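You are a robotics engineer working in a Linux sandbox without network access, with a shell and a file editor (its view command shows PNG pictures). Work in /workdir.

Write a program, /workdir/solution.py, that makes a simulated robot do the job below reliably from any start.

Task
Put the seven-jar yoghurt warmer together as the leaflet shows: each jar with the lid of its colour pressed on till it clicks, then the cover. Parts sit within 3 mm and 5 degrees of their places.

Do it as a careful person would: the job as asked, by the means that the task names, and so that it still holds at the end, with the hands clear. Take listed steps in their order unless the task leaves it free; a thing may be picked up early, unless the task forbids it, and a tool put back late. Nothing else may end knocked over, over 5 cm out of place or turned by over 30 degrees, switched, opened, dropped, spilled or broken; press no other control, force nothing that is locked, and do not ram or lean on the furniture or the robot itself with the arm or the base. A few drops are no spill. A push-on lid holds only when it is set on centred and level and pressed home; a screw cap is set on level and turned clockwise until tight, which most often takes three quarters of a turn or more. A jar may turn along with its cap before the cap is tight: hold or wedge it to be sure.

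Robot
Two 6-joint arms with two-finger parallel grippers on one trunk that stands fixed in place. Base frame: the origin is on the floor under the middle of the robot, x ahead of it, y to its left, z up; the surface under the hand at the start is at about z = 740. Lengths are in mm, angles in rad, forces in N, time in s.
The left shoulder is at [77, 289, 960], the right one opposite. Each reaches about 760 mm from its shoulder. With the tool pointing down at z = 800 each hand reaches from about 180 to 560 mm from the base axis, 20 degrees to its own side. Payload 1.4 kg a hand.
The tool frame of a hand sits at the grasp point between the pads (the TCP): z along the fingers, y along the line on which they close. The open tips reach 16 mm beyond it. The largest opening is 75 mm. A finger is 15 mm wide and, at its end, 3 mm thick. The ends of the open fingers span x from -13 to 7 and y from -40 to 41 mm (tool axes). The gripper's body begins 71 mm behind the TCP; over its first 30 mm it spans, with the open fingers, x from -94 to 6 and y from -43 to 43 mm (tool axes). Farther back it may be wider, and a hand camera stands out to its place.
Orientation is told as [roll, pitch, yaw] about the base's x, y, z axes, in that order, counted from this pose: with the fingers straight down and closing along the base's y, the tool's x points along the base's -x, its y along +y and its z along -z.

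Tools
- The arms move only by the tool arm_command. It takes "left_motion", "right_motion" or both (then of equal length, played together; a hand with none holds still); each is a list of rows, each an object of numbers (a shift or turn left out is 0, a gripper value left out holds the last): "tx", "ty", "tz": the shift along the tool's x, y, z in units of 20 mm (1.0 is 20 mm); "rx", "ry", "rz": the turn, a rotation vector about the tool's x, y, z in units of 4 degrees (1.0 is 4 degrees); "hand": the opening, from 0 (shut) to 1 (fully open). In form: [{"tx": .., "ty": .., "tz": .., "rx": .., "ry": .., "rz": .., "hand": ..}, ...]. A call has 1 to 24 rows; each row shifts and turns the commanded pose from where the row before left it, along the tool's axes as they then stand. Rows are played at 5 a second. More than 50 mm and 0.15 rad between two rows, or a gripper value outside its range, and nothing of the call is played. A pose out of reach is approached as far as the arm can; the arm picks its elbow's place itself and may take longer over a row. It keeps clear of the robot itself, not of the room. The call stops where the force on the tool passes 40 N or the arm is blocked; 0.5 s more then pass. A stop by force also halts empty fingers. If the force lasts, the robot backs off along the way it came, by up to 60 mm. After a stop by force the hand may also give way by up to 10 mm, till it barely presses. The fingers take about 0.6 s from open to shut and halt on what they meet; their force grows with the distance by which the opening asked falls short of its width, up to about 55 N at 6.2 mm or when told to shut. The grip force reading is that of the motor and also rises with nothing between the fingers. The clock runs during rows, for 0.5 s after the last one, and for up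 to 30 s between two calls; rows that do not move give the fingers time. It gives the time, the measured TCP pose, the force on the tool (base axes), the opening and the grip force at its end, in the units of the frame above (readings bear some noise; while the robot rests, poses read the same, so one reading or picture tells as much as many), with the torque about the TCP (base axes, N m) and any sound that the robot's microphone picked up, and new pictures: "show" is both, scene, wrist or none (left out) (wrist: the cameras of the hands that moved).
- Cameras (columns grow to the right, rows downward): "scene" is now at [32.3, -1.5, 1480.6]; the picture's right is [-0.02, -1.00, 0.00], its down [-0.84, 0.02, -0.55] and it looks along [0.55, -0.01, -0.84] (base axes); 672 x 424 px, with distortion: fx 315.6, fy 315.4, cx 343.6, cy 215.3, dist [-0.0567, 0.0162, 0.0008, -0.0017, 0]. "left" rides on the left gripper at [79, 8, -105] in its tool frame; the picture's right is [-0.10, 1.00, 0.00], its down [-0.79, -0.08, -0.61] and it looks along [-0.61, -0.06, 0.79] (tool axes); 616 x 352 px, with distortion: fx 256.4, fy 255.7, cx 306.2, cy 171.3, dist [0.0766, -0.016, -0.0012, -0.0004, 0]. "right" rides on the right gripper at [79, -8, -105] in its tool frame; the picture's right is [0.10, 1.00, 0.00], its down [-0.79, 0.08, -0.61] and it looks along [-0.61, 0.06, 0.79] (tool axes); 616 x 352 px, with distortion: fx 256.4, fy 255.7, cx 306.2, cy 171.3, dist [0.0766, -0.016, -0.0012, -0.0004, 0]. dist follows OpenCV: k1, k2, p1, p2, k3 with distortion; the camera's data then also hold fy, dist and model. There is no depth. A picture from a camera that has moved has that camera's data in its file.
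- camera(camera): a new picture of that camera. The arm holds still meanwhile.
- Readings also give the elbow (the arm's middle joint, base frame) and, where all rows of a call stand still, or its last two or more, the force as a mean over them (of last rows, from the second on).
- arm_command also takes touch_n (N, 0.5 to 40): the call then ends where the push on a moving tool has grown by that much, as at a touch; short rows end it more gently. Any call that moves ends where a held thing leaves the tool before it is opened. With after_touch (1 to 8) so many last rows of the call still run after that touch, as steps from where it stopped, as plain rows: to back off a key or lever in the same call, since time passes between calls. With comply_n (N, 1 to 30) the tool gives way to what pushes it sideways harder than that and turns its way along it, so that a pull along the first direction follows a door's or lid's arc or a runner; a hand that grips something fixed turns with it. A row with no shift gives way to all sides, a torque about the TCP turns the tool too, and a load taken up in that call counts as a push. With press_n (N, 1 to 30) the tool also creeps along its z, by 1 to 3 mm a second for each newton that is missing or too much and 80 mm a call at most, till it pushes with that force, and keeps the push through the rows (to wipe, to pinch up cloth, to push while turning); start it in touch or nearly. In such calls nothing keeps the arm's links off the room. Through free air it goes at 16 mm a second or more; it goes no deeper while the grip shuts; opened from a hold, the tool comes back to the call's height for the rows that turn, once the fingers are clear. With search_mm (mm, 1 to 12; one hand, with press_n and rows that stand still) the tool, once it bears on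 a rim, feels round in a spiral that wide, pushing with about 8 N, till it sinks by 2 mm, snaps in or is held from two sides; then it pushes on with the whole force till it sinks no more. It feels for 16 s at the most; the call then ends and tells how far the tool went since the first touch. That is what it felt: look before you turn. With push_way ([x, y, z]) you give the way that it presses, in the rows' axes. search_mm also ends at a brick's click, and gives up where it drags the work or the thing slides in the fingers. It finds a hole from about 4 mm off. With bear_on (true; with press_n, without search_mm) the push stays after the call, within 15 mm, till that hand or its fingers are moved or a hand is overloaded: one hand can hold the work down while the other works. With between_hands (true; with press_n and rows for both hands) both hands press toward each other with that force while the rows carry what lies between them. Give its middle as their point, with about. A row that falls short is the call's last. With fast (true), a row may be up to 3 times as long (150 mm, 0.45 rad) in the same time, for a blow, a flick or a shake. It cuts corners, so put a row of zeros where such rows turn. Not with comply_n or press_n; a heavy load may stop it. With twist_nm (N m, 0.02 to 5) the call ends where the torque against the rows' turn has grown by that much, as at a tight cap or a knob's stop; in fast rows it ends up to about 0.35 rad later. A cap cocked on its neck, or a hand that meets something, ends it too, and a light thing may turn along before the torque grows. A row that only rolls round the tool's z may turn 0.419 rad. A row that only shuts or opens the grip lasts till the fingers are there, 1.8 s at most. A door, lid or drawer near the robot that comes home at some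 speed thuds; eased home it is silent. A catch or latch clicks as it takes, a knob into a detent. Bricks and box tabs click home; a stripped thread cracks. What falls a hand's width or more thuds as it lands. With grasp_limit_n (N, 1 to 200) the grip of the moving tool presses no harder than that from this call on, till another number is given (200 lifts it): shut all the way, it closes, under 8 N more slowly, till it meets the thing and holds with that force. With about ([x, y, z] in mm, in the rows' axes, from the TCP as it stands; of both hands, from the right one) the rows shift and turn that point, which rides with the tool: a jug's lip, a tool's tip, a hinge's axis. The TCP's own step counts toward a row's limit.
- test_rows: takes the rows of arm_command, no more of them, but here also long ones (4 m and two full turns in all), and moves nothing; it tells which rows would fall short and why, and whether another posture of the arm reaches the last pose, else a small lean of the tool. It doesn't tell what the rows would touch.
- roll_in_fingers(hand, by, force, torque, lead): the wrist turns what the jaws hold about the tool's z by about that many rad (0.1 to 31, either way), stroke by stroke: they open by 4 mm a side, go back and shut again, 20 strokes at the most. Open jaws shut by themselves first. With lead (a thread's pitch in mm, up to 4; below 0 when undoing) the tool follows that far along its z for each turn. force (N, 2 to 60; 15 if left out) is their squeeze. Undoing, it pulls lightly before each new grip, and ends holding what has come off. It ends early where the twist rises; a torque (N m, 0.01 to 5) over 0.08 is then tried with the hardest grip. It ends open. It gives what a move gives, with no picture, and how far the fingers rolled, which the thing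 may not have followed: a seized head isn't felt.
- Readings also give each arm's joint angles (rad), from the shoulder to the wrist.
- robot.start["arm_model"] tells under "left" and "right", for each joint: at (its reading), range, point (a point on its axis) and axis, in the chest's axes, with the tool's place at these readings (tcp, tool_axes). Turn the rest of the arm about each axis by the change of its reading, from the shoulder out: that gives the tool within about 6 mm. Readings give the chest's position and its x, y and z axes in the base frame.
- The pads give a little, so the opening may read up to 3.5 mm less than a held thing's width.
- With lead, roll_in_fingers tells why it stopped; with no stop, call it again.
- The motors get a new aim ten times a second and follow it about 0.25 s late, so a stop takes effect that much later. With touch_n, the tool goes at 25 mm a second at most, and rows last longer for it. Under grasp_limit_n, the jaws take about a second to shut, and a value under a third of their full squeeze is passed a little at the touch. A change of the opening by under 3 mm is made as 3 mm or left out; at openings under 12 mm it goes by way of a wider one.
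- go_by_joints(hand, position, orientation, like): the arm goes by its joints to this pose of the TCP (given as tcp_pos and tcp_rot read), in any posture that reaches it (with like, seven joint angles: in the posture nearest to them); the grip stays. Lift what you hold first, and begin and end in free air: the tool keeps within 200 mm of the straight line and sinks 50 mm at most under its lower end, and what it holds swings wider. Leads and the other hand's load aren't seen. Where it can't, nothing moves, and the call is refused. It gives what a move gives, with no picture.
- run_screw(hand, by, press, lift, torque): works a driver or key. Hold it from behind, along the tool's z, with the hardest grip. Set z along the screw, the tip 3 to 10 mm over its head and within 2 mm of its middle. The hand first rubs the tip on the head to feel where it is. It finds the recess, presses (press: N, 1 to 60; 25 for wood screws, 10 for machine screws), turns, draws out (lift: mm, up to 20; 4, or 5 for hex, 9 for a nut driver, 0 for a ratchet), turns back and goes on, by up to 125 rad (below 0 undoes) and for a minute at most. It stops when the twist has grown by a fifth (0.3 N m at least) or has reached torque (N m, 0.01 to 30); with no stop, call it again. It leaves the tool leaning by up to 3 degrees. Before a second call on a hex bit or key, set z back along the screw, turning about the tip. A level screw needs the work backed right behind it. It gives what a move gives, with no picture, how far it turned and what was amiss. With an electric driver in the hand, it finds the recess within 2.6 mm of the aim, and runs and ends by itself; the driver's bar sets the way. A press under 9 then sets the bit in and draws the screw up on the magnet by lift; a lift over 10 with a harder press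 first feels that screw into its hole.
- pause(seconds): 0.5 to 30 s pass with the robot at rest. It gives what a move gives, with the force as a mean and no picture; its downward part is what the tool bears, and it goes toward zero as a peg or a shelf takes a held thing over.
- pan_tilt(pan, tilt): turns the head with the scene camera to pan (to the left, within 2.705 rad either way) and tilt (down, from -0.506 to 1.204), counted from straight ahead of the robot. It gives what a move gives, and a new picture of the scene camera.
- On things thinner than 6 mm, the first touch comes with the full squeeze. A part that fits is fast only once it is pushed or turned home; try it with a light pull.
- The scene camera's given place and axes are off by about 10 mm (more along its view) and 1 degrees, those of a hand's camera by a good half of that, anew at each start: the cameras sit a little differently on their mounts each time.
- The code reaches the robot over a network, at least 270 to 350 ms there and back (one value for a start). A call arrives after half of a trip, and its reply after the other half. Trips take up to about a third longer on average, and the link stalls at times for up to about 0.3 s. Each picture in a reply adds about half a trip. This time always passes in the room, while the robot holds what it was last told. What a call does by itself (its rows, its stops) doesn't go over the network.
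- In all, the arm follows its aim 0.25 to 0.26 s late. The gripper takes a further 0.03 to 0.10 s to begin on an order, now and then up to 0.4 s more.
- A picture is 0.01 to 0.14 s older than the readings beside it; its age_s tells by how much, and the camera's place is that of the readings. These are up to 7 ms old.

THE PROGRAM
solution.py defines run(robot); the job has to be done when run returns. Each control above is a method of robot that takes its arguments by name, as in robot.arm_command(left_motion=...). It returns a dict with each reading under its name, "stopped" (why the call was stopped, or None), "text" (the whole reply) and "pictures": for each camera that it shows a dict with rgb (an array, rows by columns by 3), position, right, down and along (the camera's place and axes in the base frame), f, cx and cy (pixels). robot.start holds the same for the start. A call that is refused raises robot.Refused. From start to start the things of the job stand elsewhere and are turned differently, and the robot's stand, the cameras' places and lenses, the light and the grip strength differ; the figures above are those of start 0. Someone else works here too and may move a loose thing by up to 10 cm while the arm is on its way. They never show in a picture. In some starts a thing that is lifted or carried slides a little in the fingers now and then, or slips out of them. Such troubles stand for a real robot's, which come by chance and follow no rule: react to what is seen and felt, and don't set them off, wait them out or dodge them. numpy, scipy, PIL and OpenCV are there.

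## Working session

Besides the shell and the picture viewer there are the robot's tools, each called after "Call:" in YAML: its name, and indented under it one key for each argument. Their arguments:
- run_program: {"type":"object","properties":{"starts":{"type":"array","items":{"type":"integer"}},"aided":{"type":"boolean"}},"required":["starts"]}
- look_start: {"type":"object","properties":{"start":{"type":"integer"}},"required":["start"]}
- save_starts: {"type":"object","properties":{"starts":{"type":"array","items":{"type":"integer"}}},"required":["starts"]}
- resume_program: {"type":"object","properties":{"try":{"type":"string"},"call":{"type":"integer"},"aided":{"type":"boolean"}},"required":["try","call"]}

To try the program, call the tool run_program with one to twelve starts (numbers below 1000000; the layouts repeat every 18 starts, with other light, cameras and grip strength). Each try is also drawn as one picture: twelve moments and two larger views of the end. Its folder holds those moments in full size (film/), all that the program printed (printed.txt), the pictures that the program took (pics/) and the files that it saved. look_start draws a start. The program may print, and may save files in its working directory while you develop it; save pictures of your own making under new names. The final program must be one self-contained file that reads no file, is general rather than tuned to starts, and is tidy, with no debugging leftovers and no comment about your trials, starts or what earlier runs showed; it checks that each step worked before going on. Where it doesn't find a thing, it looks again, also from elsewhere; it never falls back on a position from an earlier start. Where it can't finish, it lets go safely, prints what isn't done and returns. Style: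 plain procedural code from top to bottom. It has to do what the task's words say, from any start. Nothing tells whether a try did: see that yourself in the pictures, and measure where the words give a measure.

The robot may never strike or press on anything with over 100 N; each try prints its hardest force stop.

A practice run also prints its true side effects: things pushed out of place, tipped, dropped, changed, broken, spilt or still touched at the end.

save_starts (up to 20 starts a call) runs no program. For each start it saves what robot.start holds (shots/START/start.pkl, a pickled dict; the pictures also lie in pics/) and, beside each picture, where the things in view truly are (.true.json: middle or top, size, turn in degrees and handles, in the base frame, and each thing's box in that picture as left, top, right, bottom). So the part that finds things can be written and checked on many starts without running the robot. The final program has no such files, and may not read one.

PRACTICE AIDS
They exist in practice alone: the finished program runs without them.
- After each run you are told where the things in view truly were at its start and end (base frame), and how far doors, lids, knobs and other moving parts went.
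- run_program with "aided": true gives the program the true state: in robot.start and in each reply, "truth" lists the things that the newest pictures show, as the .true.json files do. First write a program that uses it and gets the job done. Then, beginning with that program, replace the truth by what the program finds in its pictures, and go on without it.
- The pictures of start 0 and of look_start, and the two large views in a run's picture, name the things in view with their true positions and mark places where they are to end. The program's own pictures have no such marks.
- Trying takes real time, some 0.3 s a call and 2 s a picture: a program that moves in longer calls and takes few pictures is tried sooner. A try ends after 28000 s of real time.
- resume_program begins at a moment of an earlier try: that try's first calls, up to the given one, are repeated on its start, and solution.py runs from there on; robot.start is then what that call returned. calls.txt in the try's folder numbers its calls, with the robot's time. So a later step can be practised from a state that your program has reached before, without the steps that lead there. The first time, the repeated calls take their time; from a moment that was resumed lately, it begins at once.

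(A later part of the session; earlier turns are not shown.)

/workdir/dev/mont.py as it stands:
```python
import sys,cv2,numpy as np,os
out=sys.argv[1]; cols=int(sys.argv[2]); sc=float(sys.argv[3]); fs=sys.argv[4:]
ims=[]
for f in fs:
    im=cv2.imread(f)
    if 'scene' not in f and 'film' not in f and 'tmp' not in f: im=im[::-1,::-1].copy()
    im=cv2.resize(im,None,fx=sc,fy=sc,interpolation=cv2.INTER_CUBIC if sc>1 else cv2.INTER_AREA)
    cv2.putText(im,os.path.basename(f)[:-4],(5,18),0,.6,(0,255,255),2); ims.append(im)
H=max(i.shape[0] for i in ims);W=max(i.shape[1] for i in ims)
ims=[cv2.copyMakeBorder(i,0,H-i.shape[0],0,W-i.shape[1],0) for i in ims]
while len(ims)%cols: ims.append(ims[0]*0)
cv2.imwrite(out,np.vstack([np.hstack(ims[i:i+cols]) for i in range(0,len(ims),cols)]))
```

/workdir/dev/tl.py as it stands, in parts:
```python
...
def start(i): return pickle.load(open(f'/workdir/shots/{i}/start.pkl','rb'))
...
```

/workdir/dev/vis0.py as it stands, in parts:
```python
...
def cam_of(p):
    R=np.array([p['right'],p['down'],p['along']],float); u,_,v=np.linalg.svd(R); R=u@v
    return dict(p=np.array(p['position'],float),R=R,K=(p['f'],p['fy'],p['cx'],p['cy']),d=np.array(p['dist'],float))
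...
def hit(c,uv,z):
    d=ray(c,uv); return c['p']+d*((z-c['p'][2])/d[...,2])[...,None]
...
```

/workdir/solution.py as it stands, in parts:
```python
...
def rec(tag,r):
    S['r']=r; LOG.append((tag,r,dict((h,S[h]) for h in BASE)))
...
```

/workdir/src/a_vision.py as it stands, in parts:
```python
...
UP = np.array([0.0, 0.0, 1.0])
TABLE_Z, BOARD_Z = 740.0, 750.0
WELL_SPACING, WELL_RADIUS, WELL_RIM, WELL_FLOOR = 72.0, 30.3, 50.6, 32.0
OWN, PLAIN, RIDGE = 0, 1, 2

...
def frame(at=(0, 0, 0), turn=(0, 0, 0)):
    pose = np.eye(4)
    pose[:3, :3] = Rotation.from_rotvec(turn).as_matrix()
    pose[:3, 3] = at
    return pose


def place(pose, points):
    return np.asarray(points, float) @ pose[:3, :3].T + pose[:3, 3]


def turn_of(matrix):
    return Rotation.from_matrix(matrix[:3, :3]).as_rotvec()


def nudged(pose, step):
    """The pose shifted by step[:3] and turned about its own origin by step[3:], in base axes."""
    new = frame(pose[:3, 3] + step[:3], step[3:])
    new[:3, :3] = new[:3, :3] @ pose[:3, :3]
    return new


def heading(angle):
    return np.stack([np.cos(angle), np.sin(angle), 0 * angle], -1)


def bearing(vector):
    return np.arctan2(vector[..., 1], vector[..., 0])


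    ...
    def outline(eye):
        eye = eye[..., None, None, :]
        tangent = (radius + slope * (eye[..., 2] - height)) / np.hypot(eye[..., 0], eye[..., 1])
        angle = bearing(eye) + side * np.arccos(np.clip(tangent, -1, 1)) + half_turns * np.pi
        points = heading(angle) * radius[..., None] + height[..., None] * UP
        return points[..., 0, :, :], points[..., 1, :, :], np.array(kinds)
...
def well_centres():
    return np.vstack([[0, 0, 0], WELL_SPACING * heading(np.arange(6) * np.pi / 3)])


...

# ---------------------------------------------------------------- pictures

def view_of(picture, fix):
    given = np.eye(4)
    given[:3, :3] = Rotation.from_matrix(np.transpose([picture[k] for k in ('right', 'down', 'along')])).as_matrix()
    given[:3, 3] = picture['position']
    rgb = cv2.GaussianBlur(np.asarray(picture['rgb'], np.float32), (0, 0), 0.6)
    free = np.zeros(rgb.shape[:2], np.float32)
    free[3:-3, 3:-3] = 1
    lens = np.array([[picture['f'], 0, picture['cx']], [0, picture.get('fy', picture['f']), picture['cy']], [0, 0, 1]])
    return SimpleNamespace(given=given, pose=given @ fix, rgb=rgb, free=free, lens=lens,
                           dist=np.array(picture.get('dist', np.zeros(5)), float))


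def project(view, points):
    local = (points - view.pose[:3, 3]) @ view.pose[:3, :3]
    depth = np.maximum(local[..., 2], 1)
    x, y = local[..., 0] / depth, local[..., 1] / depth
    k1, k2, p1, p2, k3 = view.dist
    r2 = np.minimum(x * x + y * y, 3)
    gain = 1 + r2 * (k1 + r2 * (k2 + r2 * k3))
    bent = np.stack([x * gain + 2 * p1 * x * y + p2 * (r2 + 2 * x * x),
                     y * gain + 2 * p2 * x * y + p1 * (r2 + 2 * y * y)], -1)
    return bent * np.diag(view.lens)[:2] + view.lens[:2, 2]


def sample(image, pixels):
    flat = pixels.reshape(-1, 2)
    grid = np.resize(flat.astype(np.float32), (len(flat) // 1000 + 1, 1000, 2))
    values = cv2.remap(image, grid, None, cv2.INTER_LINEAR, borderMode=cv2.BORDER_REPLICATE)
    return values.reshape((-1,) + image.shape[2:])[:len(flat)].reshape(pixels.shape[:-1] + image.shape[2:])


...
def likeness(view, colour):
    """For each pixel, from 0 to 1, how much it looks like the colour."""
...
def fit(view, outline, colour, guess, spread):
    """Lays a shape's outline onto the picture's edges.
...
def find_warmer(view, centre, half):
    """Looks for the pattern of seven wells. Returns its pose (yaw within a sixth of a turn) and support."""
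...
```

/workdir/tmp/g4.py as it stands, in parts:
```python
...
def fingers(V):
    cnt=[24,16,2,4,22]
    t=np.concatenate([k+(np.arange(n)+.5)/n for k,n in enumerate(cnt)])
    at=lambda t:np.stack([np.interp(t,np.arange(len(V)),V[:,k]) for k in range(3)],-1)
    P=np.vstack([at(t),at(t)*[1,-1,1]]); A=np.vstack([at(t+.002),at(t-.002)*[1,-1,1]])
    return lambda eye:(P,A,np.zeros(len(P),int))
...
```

```bash
cd /workdir && rm -f tmp/a.png; python3 dev/mont.py tmp/a.png 2 1.3 runs/003_start0/pics/001_scene.png runs/003_start0/pics/049_scene.png shots/13/pics/000_scene.png shots/14/pics/000_scene.png; python3 - <<'E'
import sys; sys.path.insert(0,'/workdir/dev')
from vis0 import *
s=pickle.load(open('/workdir/shots/0/start.pkl','rb')); c=cam_of(s['pictures']['scene'])
for z in(850,900,950): print(z,hit(c,np.array([[122,75.],[85,140],[5,240]]),z).round(0).tolist())
E
```

```text
850 [[1048.0, 756.0, 850.0], [723.0, 743.0, 850.0], [390.0, 791.0, 850.0]]
900 [[967.0, 696.0, 900.0], [668.0, 684.0, 900.0], [362.0, 728.0, 900.0]]
950 [[887.0, 636.0, 950.0], [613.0, 625.0, 950.0], [333.0, 665.0, 950.0]]
```

View /workdir/tmp/a.png

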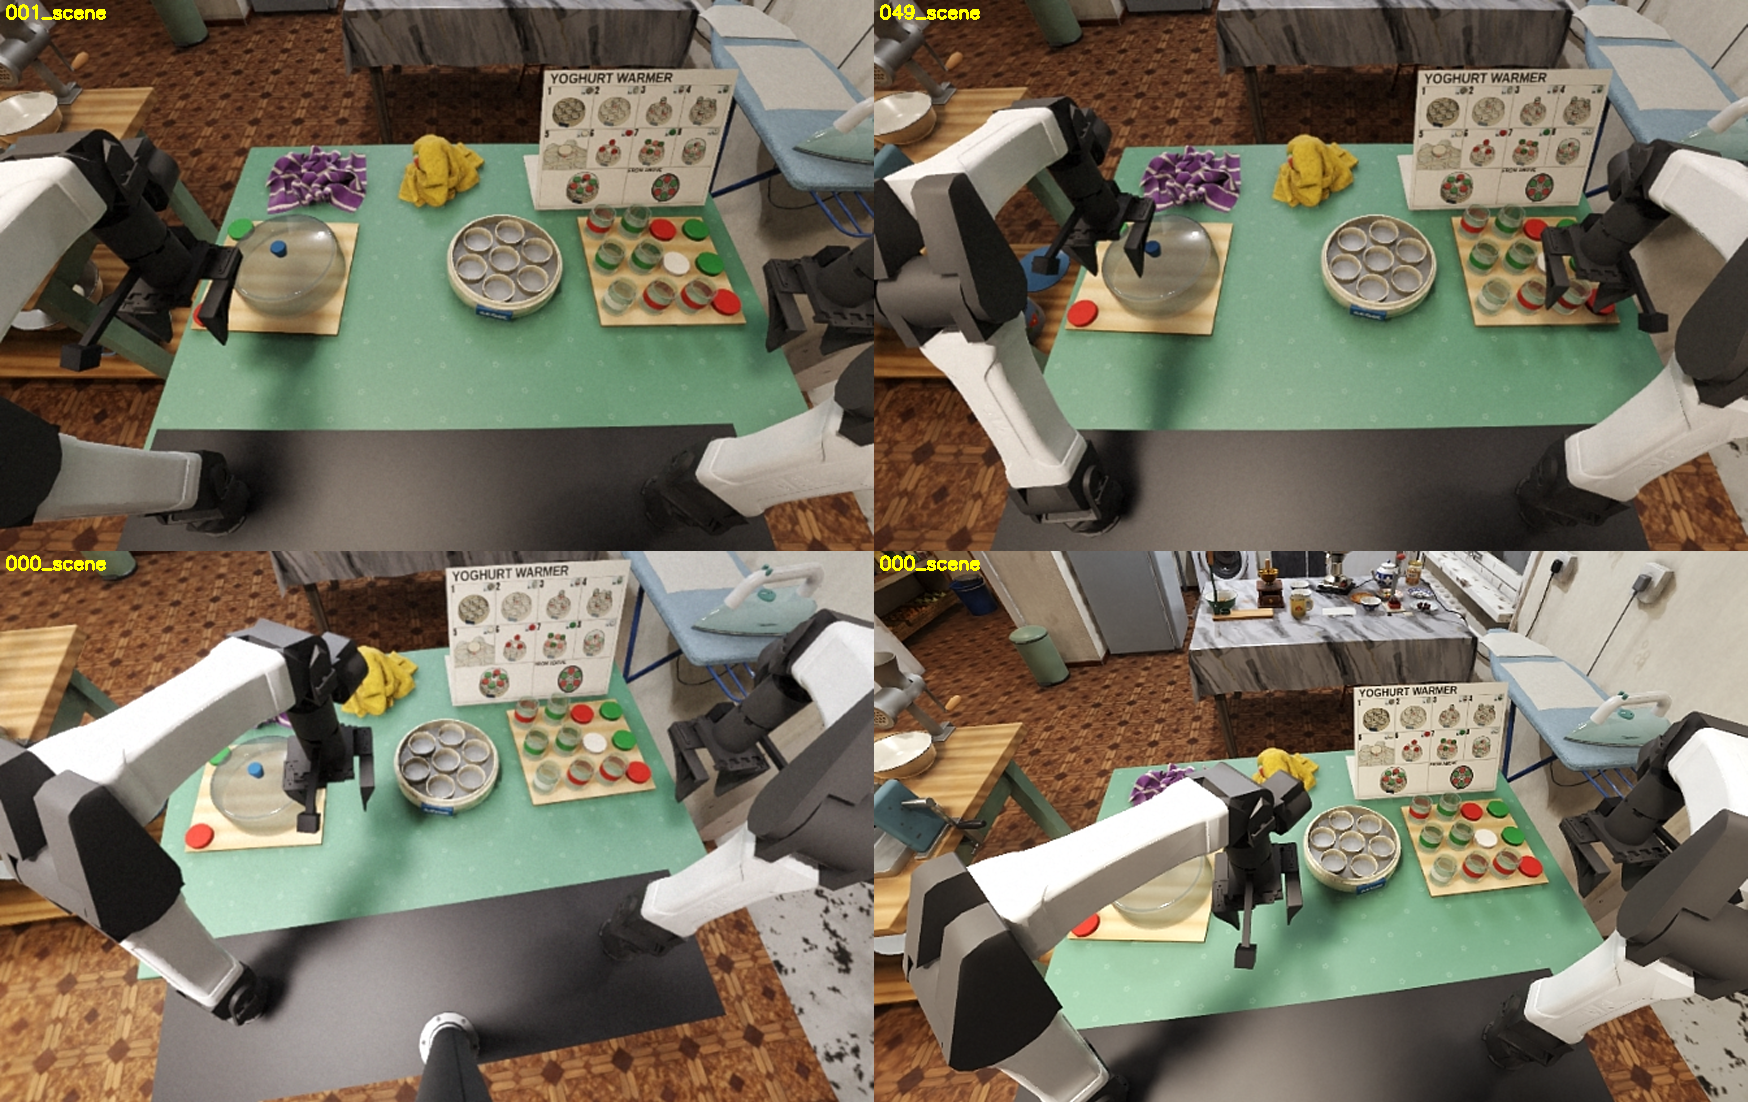

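```bash
cd /workdir && python3 - <<'E'
s=open('src/a_vision.py').read()
a=s.index('def view_of'); b=s.index('def project')
s=s[:a]+'''def given_pose(picture):
    pose = frame(picture['position'])
    pose[:3, :3] = Rotation.from_matrix(np.transpose([picture[k] for k in ('right', 'down', 'along')])).as_matrix()
    return pose


def view_of(picture, pose, balance=1.0):
    rgb = cv2.GaussianBlur((picture['rgb'] * balance).astype(np.float32), (0, 0), 0.6)
    free = np.zeros(rgb.shape[:2], np.float32)
    free[3:-3, 3:-3] = 1
    lens = np.array([[picture['f'], 0, picture['cx']], [0, picture.get('fy', picture['f']), picture['cy']], [0, 0, 1]])
    return SimpleNamespace(pose=pose, rgb=rgb, free=free, lens=lens, dist=picture.get('dist', np.zeros(5)))


def hide(view, points, margin=1):
    """Marks what lies behind the convex body spanned by the points as not seen."""
    hull = cv2.convexHull(np.rint(np.clip(project(view, points), -2000, 2000)).astype(np.int32))
    cv2.fillConvexPoly(view.free, hull, 0)
    cv2.polylines(view.free, [hull], True, 0, 2 * margin + 1)


'''+s[b:]
s=s.replace('''# ---------------------------------------------------------------- pictures
''','''def finger_outline(eye):
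    """Silhouette of the fully open fingers, in the tip's axes."""
    along = np.concatenate([k + (np.arange(n) + 0.5) / n for k, n in enumerate([24, 16, 2, 4, 22])])
    here, after, before = (np.stack([np.interp(along + d, range(len(FINGER)), column) for column in FINGER.T], -1)
                           for d in (0, 0.002, -0.002))
    return np.vstack([here, here * [1, -1, 1]]), np.vstack([after, before * [1, -1, 1]]), np.full(2 * len(here), OWN)


# ---------------------------------------------------------------- pictures
''')
s=s.replace('''OWN, PLAIN''','''FINGER = np.array([[4.2, 59.9, -61], [4.2, 45.7, -27.2], [4.2, 40.85, 0], [4.2, 38.1, 0],
                   [-8.65, 38.1, 0], [-39, 39.3, -35]])
OWN, PLAIN''')
open('src/a_vision.py','w').write(s)
E
cat > src/b_arm.py <<'E'


# ---------------------------------------------------------------- arms

FULL_OPENING = 75.0
TOOL_DOWN = np.diag([-1.0, 1.0, -1.0])
TOOL_TO_TIP = frame((1, 0, 16))


class Trouble(Exception):
    """A step did not work."""


def tool_pose(arm):
    pose = frame(arm.reply[arm.name + '_tcp_pos'])
    pose[:3, :3] = Rotation.from_euler('xyz', arm.reply[arm.name + '_tcp_rot']).as_matrix() @ TOOL_DOWN
    return pose


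def tip_pose(arm):
    return tool_pose(arm) @ arm.to_tip


def gap(arm):
    return arm.reply[arm.name + '_finger_gap']


def hand_pose(at, yaw, tilt):
    """The finger ends at a place, closing level, pointing down and by tilt (degrees) toward yaw (rad)."""
    pose = frame(at)
    pose[:3, :3] = Rotation.from_euler('yz', [-np.radians(tilt), yaw]).as_matrix() @ TOOL_DOWN
    return pose


def outward(arm, at):
    return bearing(at - arm.shoulder)


def make_arm(robot, name):
    arm = SimpleNamespace(robot=robot, name=name, reply=robot.start, to_tip=TOOL_TO_TIP, balance=1.0, held=None)
    base = np.add(robot.start['chest position'], robot.start['arm_model'][name]['point'][0])
    arm.shoulder = np.array([base[0], base[1], robot.start['chest position'][2]])
    arm.eye = np.linalg.inv(tip_pose(arm)) @ given_pose(robot.start['pictures'][name])
    side = np.sign(base[1])
    arm.rest = hand_pose(arm.shoulder + [190, side * 190, 10], side * np.pi / 4, 15)
    return arm


def command(arm, rows, **options):
    """Plays rows, in as many calls as they need; a stop ends them."""
    for first in range(0, len(rows), 24):
        shown = {} if first + 24 >= len(rows) else {'show': 'none'}
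        arm.reply = arm.robot.arm_command(**{arm.name + '_motion': rows[first:first + 24], **options, **shown})
        if arm.reply['stopped']:
            break
    return arm.reply['stopped']


def rows_to(arm, goals, step):
    """Rows that lead the finger ends from where they are read through the goals, easing in and out."""
    rows, here = [], tool_pose(arm)
    for goal in goals:
        start, end = here, goal @ np.linalg.inv(arm.to_tip)
        way = np.r_[end[:3, 3] - start[:3, 3], turn_of(end @ np.linalg.inv(start))]
        count = int(1.5 * max(np.linalg.norm(way[:3]) / step, np.linalg.norm(way[3:]) / 0.14)) + 1
        for share in np.arange(1, count + 1) / count:
            there = nudged(start, way * share ** 2 * (3 - 2 * share))
            change = np.linalg.inv(here) @ there
            values = np.r_[change[:3, 3] / 20, np.degrees(turn_of(change)) / 4]
            rows.append(dict(zip(('tx', 'ty', 'tz', 'rx', 'ry', 'rz'), values.tolist())))
            here = there
    return rows


def move(arm, *goals, opening=None, step=45, look=False):
    """Moves through free air. With look, returns the hand camera's view from the last goal."""
    rows = rows_to(arm, goals, step) + [{'tx': 0.0} for _ in range(2 if look or not goals else 0)]
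    if opening is not None:
        rows[0]['hand'] = opening / FULL_OPENING
    if command(arm, rows, show='wrist' if look else 'none'):
        raise Trouble(f"the {arm.name} arm {arm.reply['stopped']}")
    return hand_view(arm) if look else None


def hand_view(arm):
    """The newest picture of the hand's camera, with the hand itself masked out."""
    tip = tip_pose(arm)
    view = view_of(arm.reply['pictures'][arm.name], tip @ arm.eye, arm.balance)
    base = [[4.2, 61, -66], [4.2, 61, -80], [4.2, 38, -80], [-70, 40, -70]]
    for side in (1, -1):
        finger = np.vstack([FINGER, base]) - [0, (FULL_OPENING - gap(arm)) / 2, 0]
        for part in (finger[1:6], finger[[0, 1, 5, 6, 7, 8, 9]]):
            hide(view, place(tip, part * [1, side, 1]))
    hide(view, place(tip, [[x, y, z] for x in (5, -40) for y in (-45, 45) for z in (-64, -110)]))
    return view


def travel(arm, goal, **options):
    """Rises to a safe height, crosses over and comes down onto the goal."""
    here = tip_pose(arm)
    height = max(SAFE_Z, goal[2, 3])
    above = [nudged(pose, np.r_[UP * (height - pose[2, 3]), 0, 0, 0]) for pose in (here, goal) if pose[2, 3] < height - 5]
    return move(arm, *above, goal, **options)


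SAFE_Z = 890.0


# ---------------------------------------------------------------- calibration

def colour_balance(view, warmer):
    """Gains that make the floors of the empty wells look grey."""
    pixels = project(view, place(warmer, well_centres() + WELL_FLOOR * UP))[:, None] + np.mgrid[-1:2, -1:2].reshape(2, -1).T
    floor = np.median(sample(view.rgb, pixels)[sample(view.free, pixels) > 0.5], axis=0)
    return floor.mean() / floor


def calibrate_fingers(arm, views):
    """Finds where the camera sits relative to the open fingers."""
    found = []
    for view in views:
        bare = SimpleNamespace(**{**vars(view), 'pose': arm.eye, 'free': np.ones_like(view.free)})
        pose, support = fit(bare, finger_outline, 'dark', np.eye(4), [5, 5, 6, 0.7, 0.7, 0.7])
        if support > 0.7:
            found.append(np.r_[pose[:3, 3], turn_of(pose)])
    if not found:
        raise Trouble(f'the {arm.name} camera does not show its fingers')
    middle = np.median(found, axis=0)
    arm.eye = np.linalg.inv(frame(middle[:3], middle[3:])) @ arm.eye


def calibrate_arm(arm, warmer):
    """Looks at the empty warmer from several sides and finds how the true hand lies off its readings."""
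    centre, sights = warmer[:3, 3], []
    yaw = outward(arm, centre)
    for turn, tilt, back, height in [(0, 15, 130, 190), (-25, 28, 150, 140), (0, 30, 90, 120), (25, 20, 130, 150)]:
        facing = yaw + np.radians(turn)
        goal = hand_pose(centre - back * heading(facing) + height * UP, facing, tilt)
        view = travel(arm, goal, opening=FULL_OPENING, look=True)
        if not sights:
            calibrate_fingers(arm, [view, view_of(arm.robot.start['pictures'][arm.name], arm.eye)])
            view = hand_view(arm)
        pose, support = find_warmer(view, centre, (60, 60))
        print('cal', arm.name, pose[:3, 3].round(1), np.degrees(turn_of(pose)).round(1), round(support, 2))
        if support > 0.7:
            sixths = np.rint(turn_of(warmer @ np.linalg.inv(pose))[2] / (np.pi / 3))
            pose = pose @ frame(turn=sixths * np.pi / 3 * UP)
            sights.append((tool_pose(arm), np.linalg.inv(tip_pose(arm)) @ pose, colour_balance(view, pose)))
    if len(sights) < 2:
        raise Trouble(f'the {arm.name} camera does not find the warmer')

    def misfit(x):
        stand = np.linalg.inv(nudged(warmer, np.r_[x[6:8], 0, 0, 0, x[8]]))
        errors = [stand @ tool @ TOOL_TO_TIP @ frame(x[:3], x[3:6]) @ seen for tool, seen, _ in sights]
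        return np.r_[np.ravel([np.r_[e[:3, 3] / [2, 2, 1], turn_of(e) / 0.007] for e in errors]), x[:3] / 5, x[3:6] / 0.07]

    solved = least_squares(misfit, np.zeros(9), loss='soft_l1'); x = solved.x
    print('E', arm.name, x[:3].round(1), np.degrees(x[3:6]).round(1), x[6:8].round(1), 'res', abs(solved.fun[:-6]).max().round(1))
    arm.to_tip = TOOL_TO_TIP @ frame(x[:3], x[3:6])
    arm.balance = np.median([gains for _, _, gains in sights], axis=0)
    return nudged(warmer, np.r_[x[6:8], 0, 0, 0, x[8]])


def scene_view(robot, pose=None, balance=1.0):
    picture = robot.camera(camera='scene')['pictures']['scene']
    return view_of(picture, given_pose(picture) if pose is None else pose, balance)


def survey_warmer(view):
    """Finds the warmer in the head's picture; its x axis points at the label."""
    pose, support = find_warmer(view, np.array([480.0, 0.0, TABLE_Z]), (170, 330))
    if support < 0.45:
        return None
    yaws = turn_of(pose)[2] + np.arange(6) * np.pi / 3
    patch = 120 * heading(yaws[:, None, None] + np.linspace(-0.25, 0.25, 9)[:, None]) + np.arange(8, 36, 4)[:, None] * UP
    blue = sample(likeness(view, 'blue'), project(view, pose[:3, 3] + patch)).mean((1, 2))
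    print('label', blue.round(2))
    return frame(pose[:3, 3], yaws[blue.argmax()] * UP) if blue.max() > 0.1 else None
E
cat > dev/d1.py <<'E'


import pickle
def run(robot):
    R, Lf = make_arm(robot, 'right'), make_arm(robot, 'left')
    out = {}
    def keep(tag, arm):
        out[tag] = dict(reply=arm.reply, name=arm.name, to_tip=arm.to_tip, eye=arm.eye, balance=arm.balance)
    def tr(name, y=-1):
        return [np.array(t['centre']) for t in T if name in t['name'] and t['centre'][1]*y > 0]
    try:
        move(Lf, Lf.rest); move(R, R.rest)
        r = robot.camera(camera='scene'); out['scene'] = r; T = r['truth']
        view = view_of(r['pictures']['scene'], given_pose(r['pictures']['scene']))
        W = survey_warmer(view); out['Ws'] = W.copy(); W[2, 3] = TABLE_Z
        out['Wr'] = calibrate_arm(R, W); keep('rcal', R)
        for tag, p, h, tilt in [('wj', tr('white banded')[0], 110, 20), ('wj2', tr('white banded')[0], 60, 25), ('wl', tr('white snap')[0], 130, 25)]:
            y = outward(R, p); travel(R, hand_pose(p + h*UP - (h-50)*heading(y)*.7, y, tilt), look=True); keep(tag, R)
        travel(R, R.rest)
        out['Wl'] = calibrate_arm(Lf, W); keep('lcal', Lf)
        c = tr('cover', 1)[0]; c[2] = 750; y = outward(Lf, c)
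        for tag, b, h, tilt, dy in [('k1', 90, 170, 15, 0), ('k2', 20, 130, 25, -.3), ('k3', 0, 110, 15, .3), ('k4', 140, 120, 35, -.3)]:
            travel(Lf, hand_pose(c + h*UP - b*heading(y+dy), y+dy, tilt), look=True); keep(tag, Lf)
    finally:
        pickle.dump(out, open('log.pkl', 'wb'))
E
cat src/a_vision.py src/b_arm.py dev/d1.py > solution.py; python3 -c "import solution"
```

```text
(no output)
```

Call:
run_program:
  starts: [1]
  aided: true

```text
start 1: the program ran to its end; ended at 65 s after 19 calls; force stops 0; side effects: none; picture: runs/012_start1/film.png
truly, at the start (base frame, mm): jar warmer middle [535.0, -154.0, 769.0], turned -82.0 degrees; white banded jar middle [425.0, -343.0, 784.0], turned -90.0 degrees; red banded jar middle [425.0, -421.0, 784.0], turned -90.0 degrees; green banded jar middle [520.0, -343.0, 784.0], turned -90.0 degrees; red banded jar middle [425.0, -499.0, 784.0], turned -90.0 degrees; green banded jar middle [520.0, -421.0, 784.0], turned -90.0 degrees; red banded jar middle [615.0, -343.0, 784.0], turned -90.0 degrees; green banded jar middle [615.0, -421.0, 784.0], turned -90.0 degrees; warmer cover middle [494.0, 299.0, 797.0], turned -104.0 degrees; white snap lid middle [520.0, -499.0, 756.0], turned -90.0 degrees; red snap lid middle [425.0, -577.0, 756.0], turned -90.0 degrees; green snap lid middle [520.0, -577.0, 756.0], turned -90.0 degrees; red snap lid middle [425.0, 467.0, 756.0], turned -104.0 degrees; green snap lid middle [615.0, -577.0, 756.0], turned -90.0 degrees; red snap lid middle [615.0, -499.0, 756.0], turned -90.0 degrees; green snap lid middle [635.0, 414.0, 756.0], turned -104.0 degrees
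truly, at the end (base frame, mm): jar warmer middle [535.0, -154.0, 769.0], turned -82.0 degrees; white banded jar middle [425.0, -343.0, 784.0], turned -90.0 degrees; red banded jar middle [425.0, -421.0, 784.0], turned -90.0 degrees; green banded jar middle [520.0, -343.0, 784.0], turned -90.0 degrees; red banded jar middle [425.0, -499.0, 784.0], turned -90.0 degrees; green banded jar middle [520.0, -421.0, 784.0], turned -90.0 degrees; red banded jar middle [615.0, -343.0, 784.0], turned -90.0 degrees; green banded jar middle [615.0, -421.0, 784.0], turned -90.0 degrees; warmer cover middle [494.0, 299.0, 797.0], turned -104.0 degrees; white snap lid middle [520.0, -499.0, 756.0], turned -90.0 degrees; red snap lid middle [425.0, -577.0, 756.0], turned -90.0 degrees; green snap lid middle [520.0, -577.0, 756.0], turned -90.0 degrees; red snap lid middle [425.0, 467.0, 756.0], turned -104.0 degrees; green snap lid middle [615.0, -577.0, 756.0], turned -90.0 degrees; red snap lid middle [615.0, -499.0, 756.0], turned -90.0 degrees; green snap lid middle [635.0, 414.0, 756.0], turned -104.0 degrees
label [0.   0.   0.   0.17 0.   0.  ]
cal right [ 537.6 -155.6  740.9] [-2.3 -0.6  9.7] 0.85
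cal right [ 540.7 -152.2  746.4] [-2.3 -0.8  9. ] 0.81
cal right [ 540.2 -156.8  741. ] [-2.6 -0.6  8.8] 0.88
cal right [ 536.5 -159.   737.3] [-2.7 -0.2  9.5] 0.85
E right [-0.9 -6.4  2.1] [-1.4 -0.   2.9] [21.7 14. ] res 6.2
cal left [ 514.2 -129.8  714.1] [2.  5.5 9.7] 0.85
cal left [ 529.3 -143.9  734.3] [-0.2  4.2  9.3] 0.81
cal left [ 530.8 -143.8  732.3] [-0.3  3.7  9.4] 0.83
cal left [ 529.5 -139.8  732. ] [-0.   3.3  9.7] 0.84
E left [ 6.4 -2.9 -5.4] [-1.4 -2.5  3.5] [ 7.8 32.6] res 16.7
```

```bash
cd /workdir && cat runs/012_start1/calls.txt | cut -c1-150; ls runs/012_start1/pics | grep png | tr '\n' ' '; rm -f tmp/a.png; python3 dev/mont.py tmp/a.png 4 .75 $(ls runs/012_start1/pics/*t.png | tail -n +3); df -h /workdir | tail -1; head -c 600 runs/012_start1/pics/004_right.json
```

```text
1 3.8 s arm_command
2 6.4 s arm_command
3 6.8 s camera
4 12.1 s arm_command
5 15.8 s arm_command
6 19.4 s arm_command
7 22.8 s arm_command
8 26.8 s arm_command
9 29.0 s arm_command
10 31.8 s arm_command
11 35.1 s arm_command
12 39.6 s arm_command
13 43.7 s arm_command
14 47.2 s arm_command
15 50.5 s arm_command
16 52.5 s arm_command
17 57.2 s arm_command
18 60.7 s arm_command
19 64.2 s arm_command
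000_left.png 000_right.png 000_scene.png 004_scene.png 005_right.png 007_right.png 008_right.png 010_right.png 011_right.png 013_right.png 014_right.png 017_left.png 018_left.png 020_left.png 021_left.png 023_left.png 024_left.png 026_left.png 027_left.png /dev/vda        252G  1.8G   80G   3% /head: cannot open 'runs/012_start1/pics/004_right.json' for reading: No such file or directory
```

View /workdir/tmp/a.png

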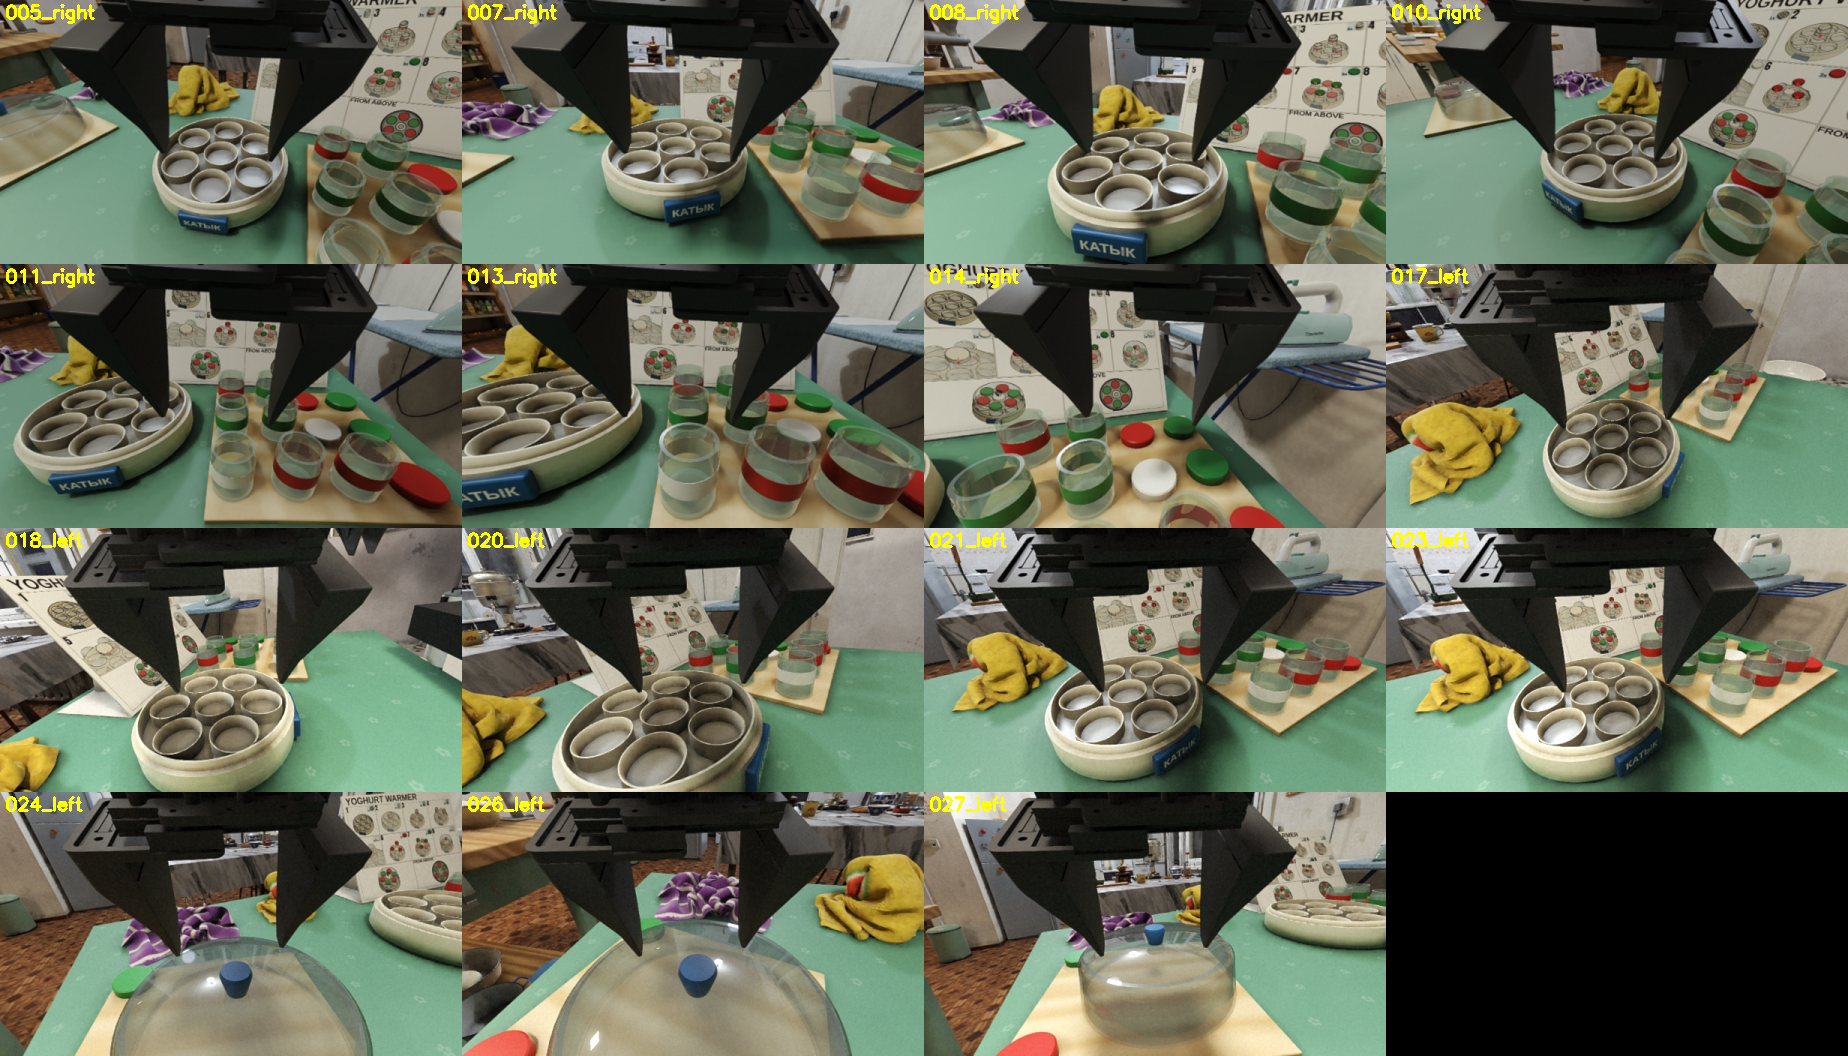

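```bash
cd /workdir && python3 - <<'E'
import pickle
o=pickle.load(open('runs/012_start1/log.pkl','rb'))
for k in('lcal','k1','k2','k4'):
    t=o[k]['reply']['text']; print(k,o[k]['reply']['stopped'],[l for l in t.split('\n') if not l.startswith(('right','chest','head','left_ft','left_mom','left_fin','left_grip','left_elb'))])
E
```

```text
lcal None ['time: 50.5', 'left_tcp_pos: [398.2, -122.4, 903.7]', 'left_tcp_rot: [-0.004, -0.366, -0.398]', 'left_joint angles: [0.911, 1.15, 0.0, 0.349, 1.318, 1.745, 0.485]', "left hand out of reach, approached as far as the arm can: row 8 (row 8: the arm can't take that pose from this posture; short by 4.0 mm and 0.035 rad)", "left joints allow a turn about the tool's z of: [0.0, -0.175]"]
k1 None ['time: 52.5', 'left_tcp_pos: [397.8, -122.2, 906.8]', 'left_tcp_rot: [-0.004, -0.366, -0.398]', 'left_joint angles: [0.911, 1.159, 0.0, 0.319, 1.339, 1.745, 0.485]', "left hand out of reach, approached as far as the arm can: row 1 (row 1: the arm can't take that pose from this posture; short by 26.0 mm and 0.0 rad)", "left joints allow a turn about the tool's z of: [0.0, -1.571]"]
k2 None ['time: 57.2', 'left_tcp_pos: [474.8, 309.0, 893.5]', 'left_tcp_rot: [-0.047, -0.388, -0.232]', 'left_mean force: [-0.36, -0.11, 0.69]', 'left_joint angles: [-0.054, 0.417, 0.0, 1.669, 0.696, 1.417, -0.269]', "left joints allow a turn about the tool's z of: [1.745, -2.443]"]
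k4 None ['time: 64.2', 'left_tcp_pos: [361.8, 343.8, 882.6]', 'left_tcp_rot: [-0.068, -0.559, -0.222]', 'left_mean force: [0.0, -0.33, 0.57]', 'left_joint angles: [-0.253, -0.066, 0.0, 2.332, 0.396, 1.264, -0.421]', "left joints allow a turn about the tool's z of: [1.571, -2.618]"]
```

```bash
cd /workdir && python3 - <<'E'
s=open('src/b_arm.py').read()
s=s.replace('''        if arm.reply['stopped']:
            break
    return arm.reply['stopped']
''','''        stop = arm.reply['stopped'] or ('out of reach' in arm.reply['text'] and 'is out of reach')
        if stop:
            return stop
    return None
''')
s=s.replace('''    if command(arm, rows, show='wrist' if look else 'none'):
        raise Trouble(f"the {arm.name} arm {arm.reply['stopped']}")
''','''    stop = command(arm, rows, show='wrist' if look else 'none')
    if stop:
        raise Trouble(f'the {arm.name} arm {stop}')
''')
s=s.replace('''def make_arm(''','''def stretch(arm, goal):
    """How far the wrist would be from the shoulder with the finger ends at the goal."""
    wrist = place(goal @ np.linalg.inv(arm.to_tip), [-44, 0, -240]) - arm.shoulder
    return np.hypot(np.hypot(wrist[0], wrist[1]) - 20, wrist[2])


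def within_reach(arm, goal):
    """The goal, drawn toward the shoulder as far as the arm needs."""
    inward = -3 * heading(outward(arm, goal[:3, 3]))
    for _ in range(100):
        if stretch(arm, goal) < STRETCH_LIMIT:
            break
        goal = shifted(goal, inward)
    return goal


def make_arm(''')
s=s.replace('''FULL_OPENING = 75.0
''','''FULL_OPENING = 75.0
STRETCH_LIMIT = 503.0
SAFE_Z = 890.0
''').replace('''

SAFE_Z = 890.0


#''','''

#''')
a=s.index("    here = tip_pose(arm)\n    height"); b=s.index("# ---------------------------------------------------------------- calibration")
s=s[:a]+'''    above = [within_reach(arm, shifted(pose, UP * (SAFE_Z - pose[2, 3])))
             for pose in (tip_pose(arm), goal) if pose[2, 3] < SAFE_Z - 15]
    return move(arm, *above, within_reach(arm, goal), **options)


'''+s[b:]
s=s.replace("[(0, 15, 130, 190), (-25, 28, 150, 140), (0, 30, 90, 120), (25, 20, 130, 150)]","[(0, 22, 110, 180), (-25, 30, 110, 140), (0, 32, 50, 140), (25, 22, 110, 150)]")
s=s.replace("side * np.pi / 4, 15)","side * np.pi / 4, 20)")
open('src/b_arm.py','w').write(s)
s=open('src/a_vision.py').read()
s=s.replace('''def heading(''','''def shifted(pose, shift):
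    return frame(shift) @ pose


def heading(''',1)
open('src/a_vision.py','w').write(s)
E
cat > dev/wrap.py <<'E'


# ---- development recorder
import pickle as _pickle, time as _time, traceback as _tb, zlib as _zlib
_LOG, _FITS = [], []
def _strip(r):
    r = dict(r); r['pictures'] = {k: {**{a: b for a, b in p.items() if a != 'rgb'}, 'crc': _zlib.crc32(np.ascontiguousarray(p['rgb']))} for k, p in (r.get('pictures') or {}).items()}
    return r
class _Rec:
    def __init__(s, robot): s._r = robot; s.start = robot.start; s.Refused = robot.Refused; _LOG.append(('start', {}, _strip(robot.start)))
    def __getattr__(s, name):
        def call(**kw):
            r = getattr(s._r, name)(**kw); _LOG.append((name, kw, _strip(r))); return r
        return call
_view_of, _fit, _run = view_of, fit, run
def view_of(picture, *a, **k):
    v = _view_of(picture, *a, **k); v.crc = _zlib.crc32(np.ascontiguousarray(picture['rgb'])); v.balance = a[1] if len(a) > 1 else 1.0; return v
def fit(view, outline, colour, guess, spread, *a, **k):
    pose, support = _fit(view, outline, colour, guess, spread, *a, **k)
    name = [n for n, o in globals().items() if o is outline]
    _FITS.append(dict(call=len(_LOG) - 1, crc=view.crc, cam=view.pose.copy(), balance=view.balance, free=np.packbits(view.free > .5), shape=name[0] if name else '?',
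                      colour=colour, guess=guess.copy(), spread=list(spread), pose=pose.copy(), support=support, by=[f.name for f in _tb.extract_stack()[-4:-1]],
                      points=outline(place(np.linalg.inv(pose), view.pose[:3, 3]))))
    return pose, support
def run(robot):
    t = _time.process_time()
    try:
        _run(_Rec(robot))
    finally:
        for f in _FITS: f['free'] = _zlib.compress(f['free'].tobytes())
        _pickle.dump((_LOG, _FITS), open('rec.pkl', 'wb')); print('cpu %.0f' % (_time.process_time() - t))
E
cat >> dev/tl.py <<'E'
import zlib
class Run:
    def __init__(s,d):
        s.d=glob.glob(f'/workdir/runs/{d:03d}_*')[0] if isinstance(d,int) else d
        s.log,s.fits=pickle.load(open(s.d+'/rec.pkl','rb')); s.files=None
        s.pics={p['crc']:p for _,_,r in s.log for p in r['pictures'].values()}
    def index(s):
        if s.files is None:
            f=s.d+'/crc.pkl'
            if not os.path.exists(f): pickle.dump({zlib.crc32(np.ascontiguousarray(cv2.imread(g)[...,::-1])):g for g in glob.glob(s.d+'/pics/*.png')},open(f,'wb'))
            s.files=pickle.load(open(f,'rb'))
        return s.files
    def pic(s,crc): return dict(s.pics[crc],rgb=cv2.imread(s.index()[crc])[...,::-1].copy())
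    def view(s,f):
        v=view_of(s.pic(f['crc']),f['cam'],f['balance']); v.free=np.unpackbits(np.frombuffer(zlib.decompress(f['free']),'u1'))[:v.free.size].reshape(v.free.shape).astype('f4'); return v
    def show(s,fs,sc=1,box=None,label=None):
        fs=fs if isinstance(fs,list) else [fs]; v=s.view(fs[0])
        return show(v,[((lambda e,f=f:f['points']),f['pose']) for f in fs],sc,v.rgb.shape[0]==352,box,label or '%d '%fs[0]['call']+' '.join('%.2f'%f['support'] for f in fs))
E
cat > dev/mk.sh <<'E'
#!/bin/sh
cd /workdir; cat src/a_vision.py src/b_arm.py "$@" > solution.py; python3 -c "import solution"; rm -rf __pycache__
E
chmod +x dev/mk.sh; dev/mk.sh dev/d1.py dev/wrap.py
```

```text
(no output)
```

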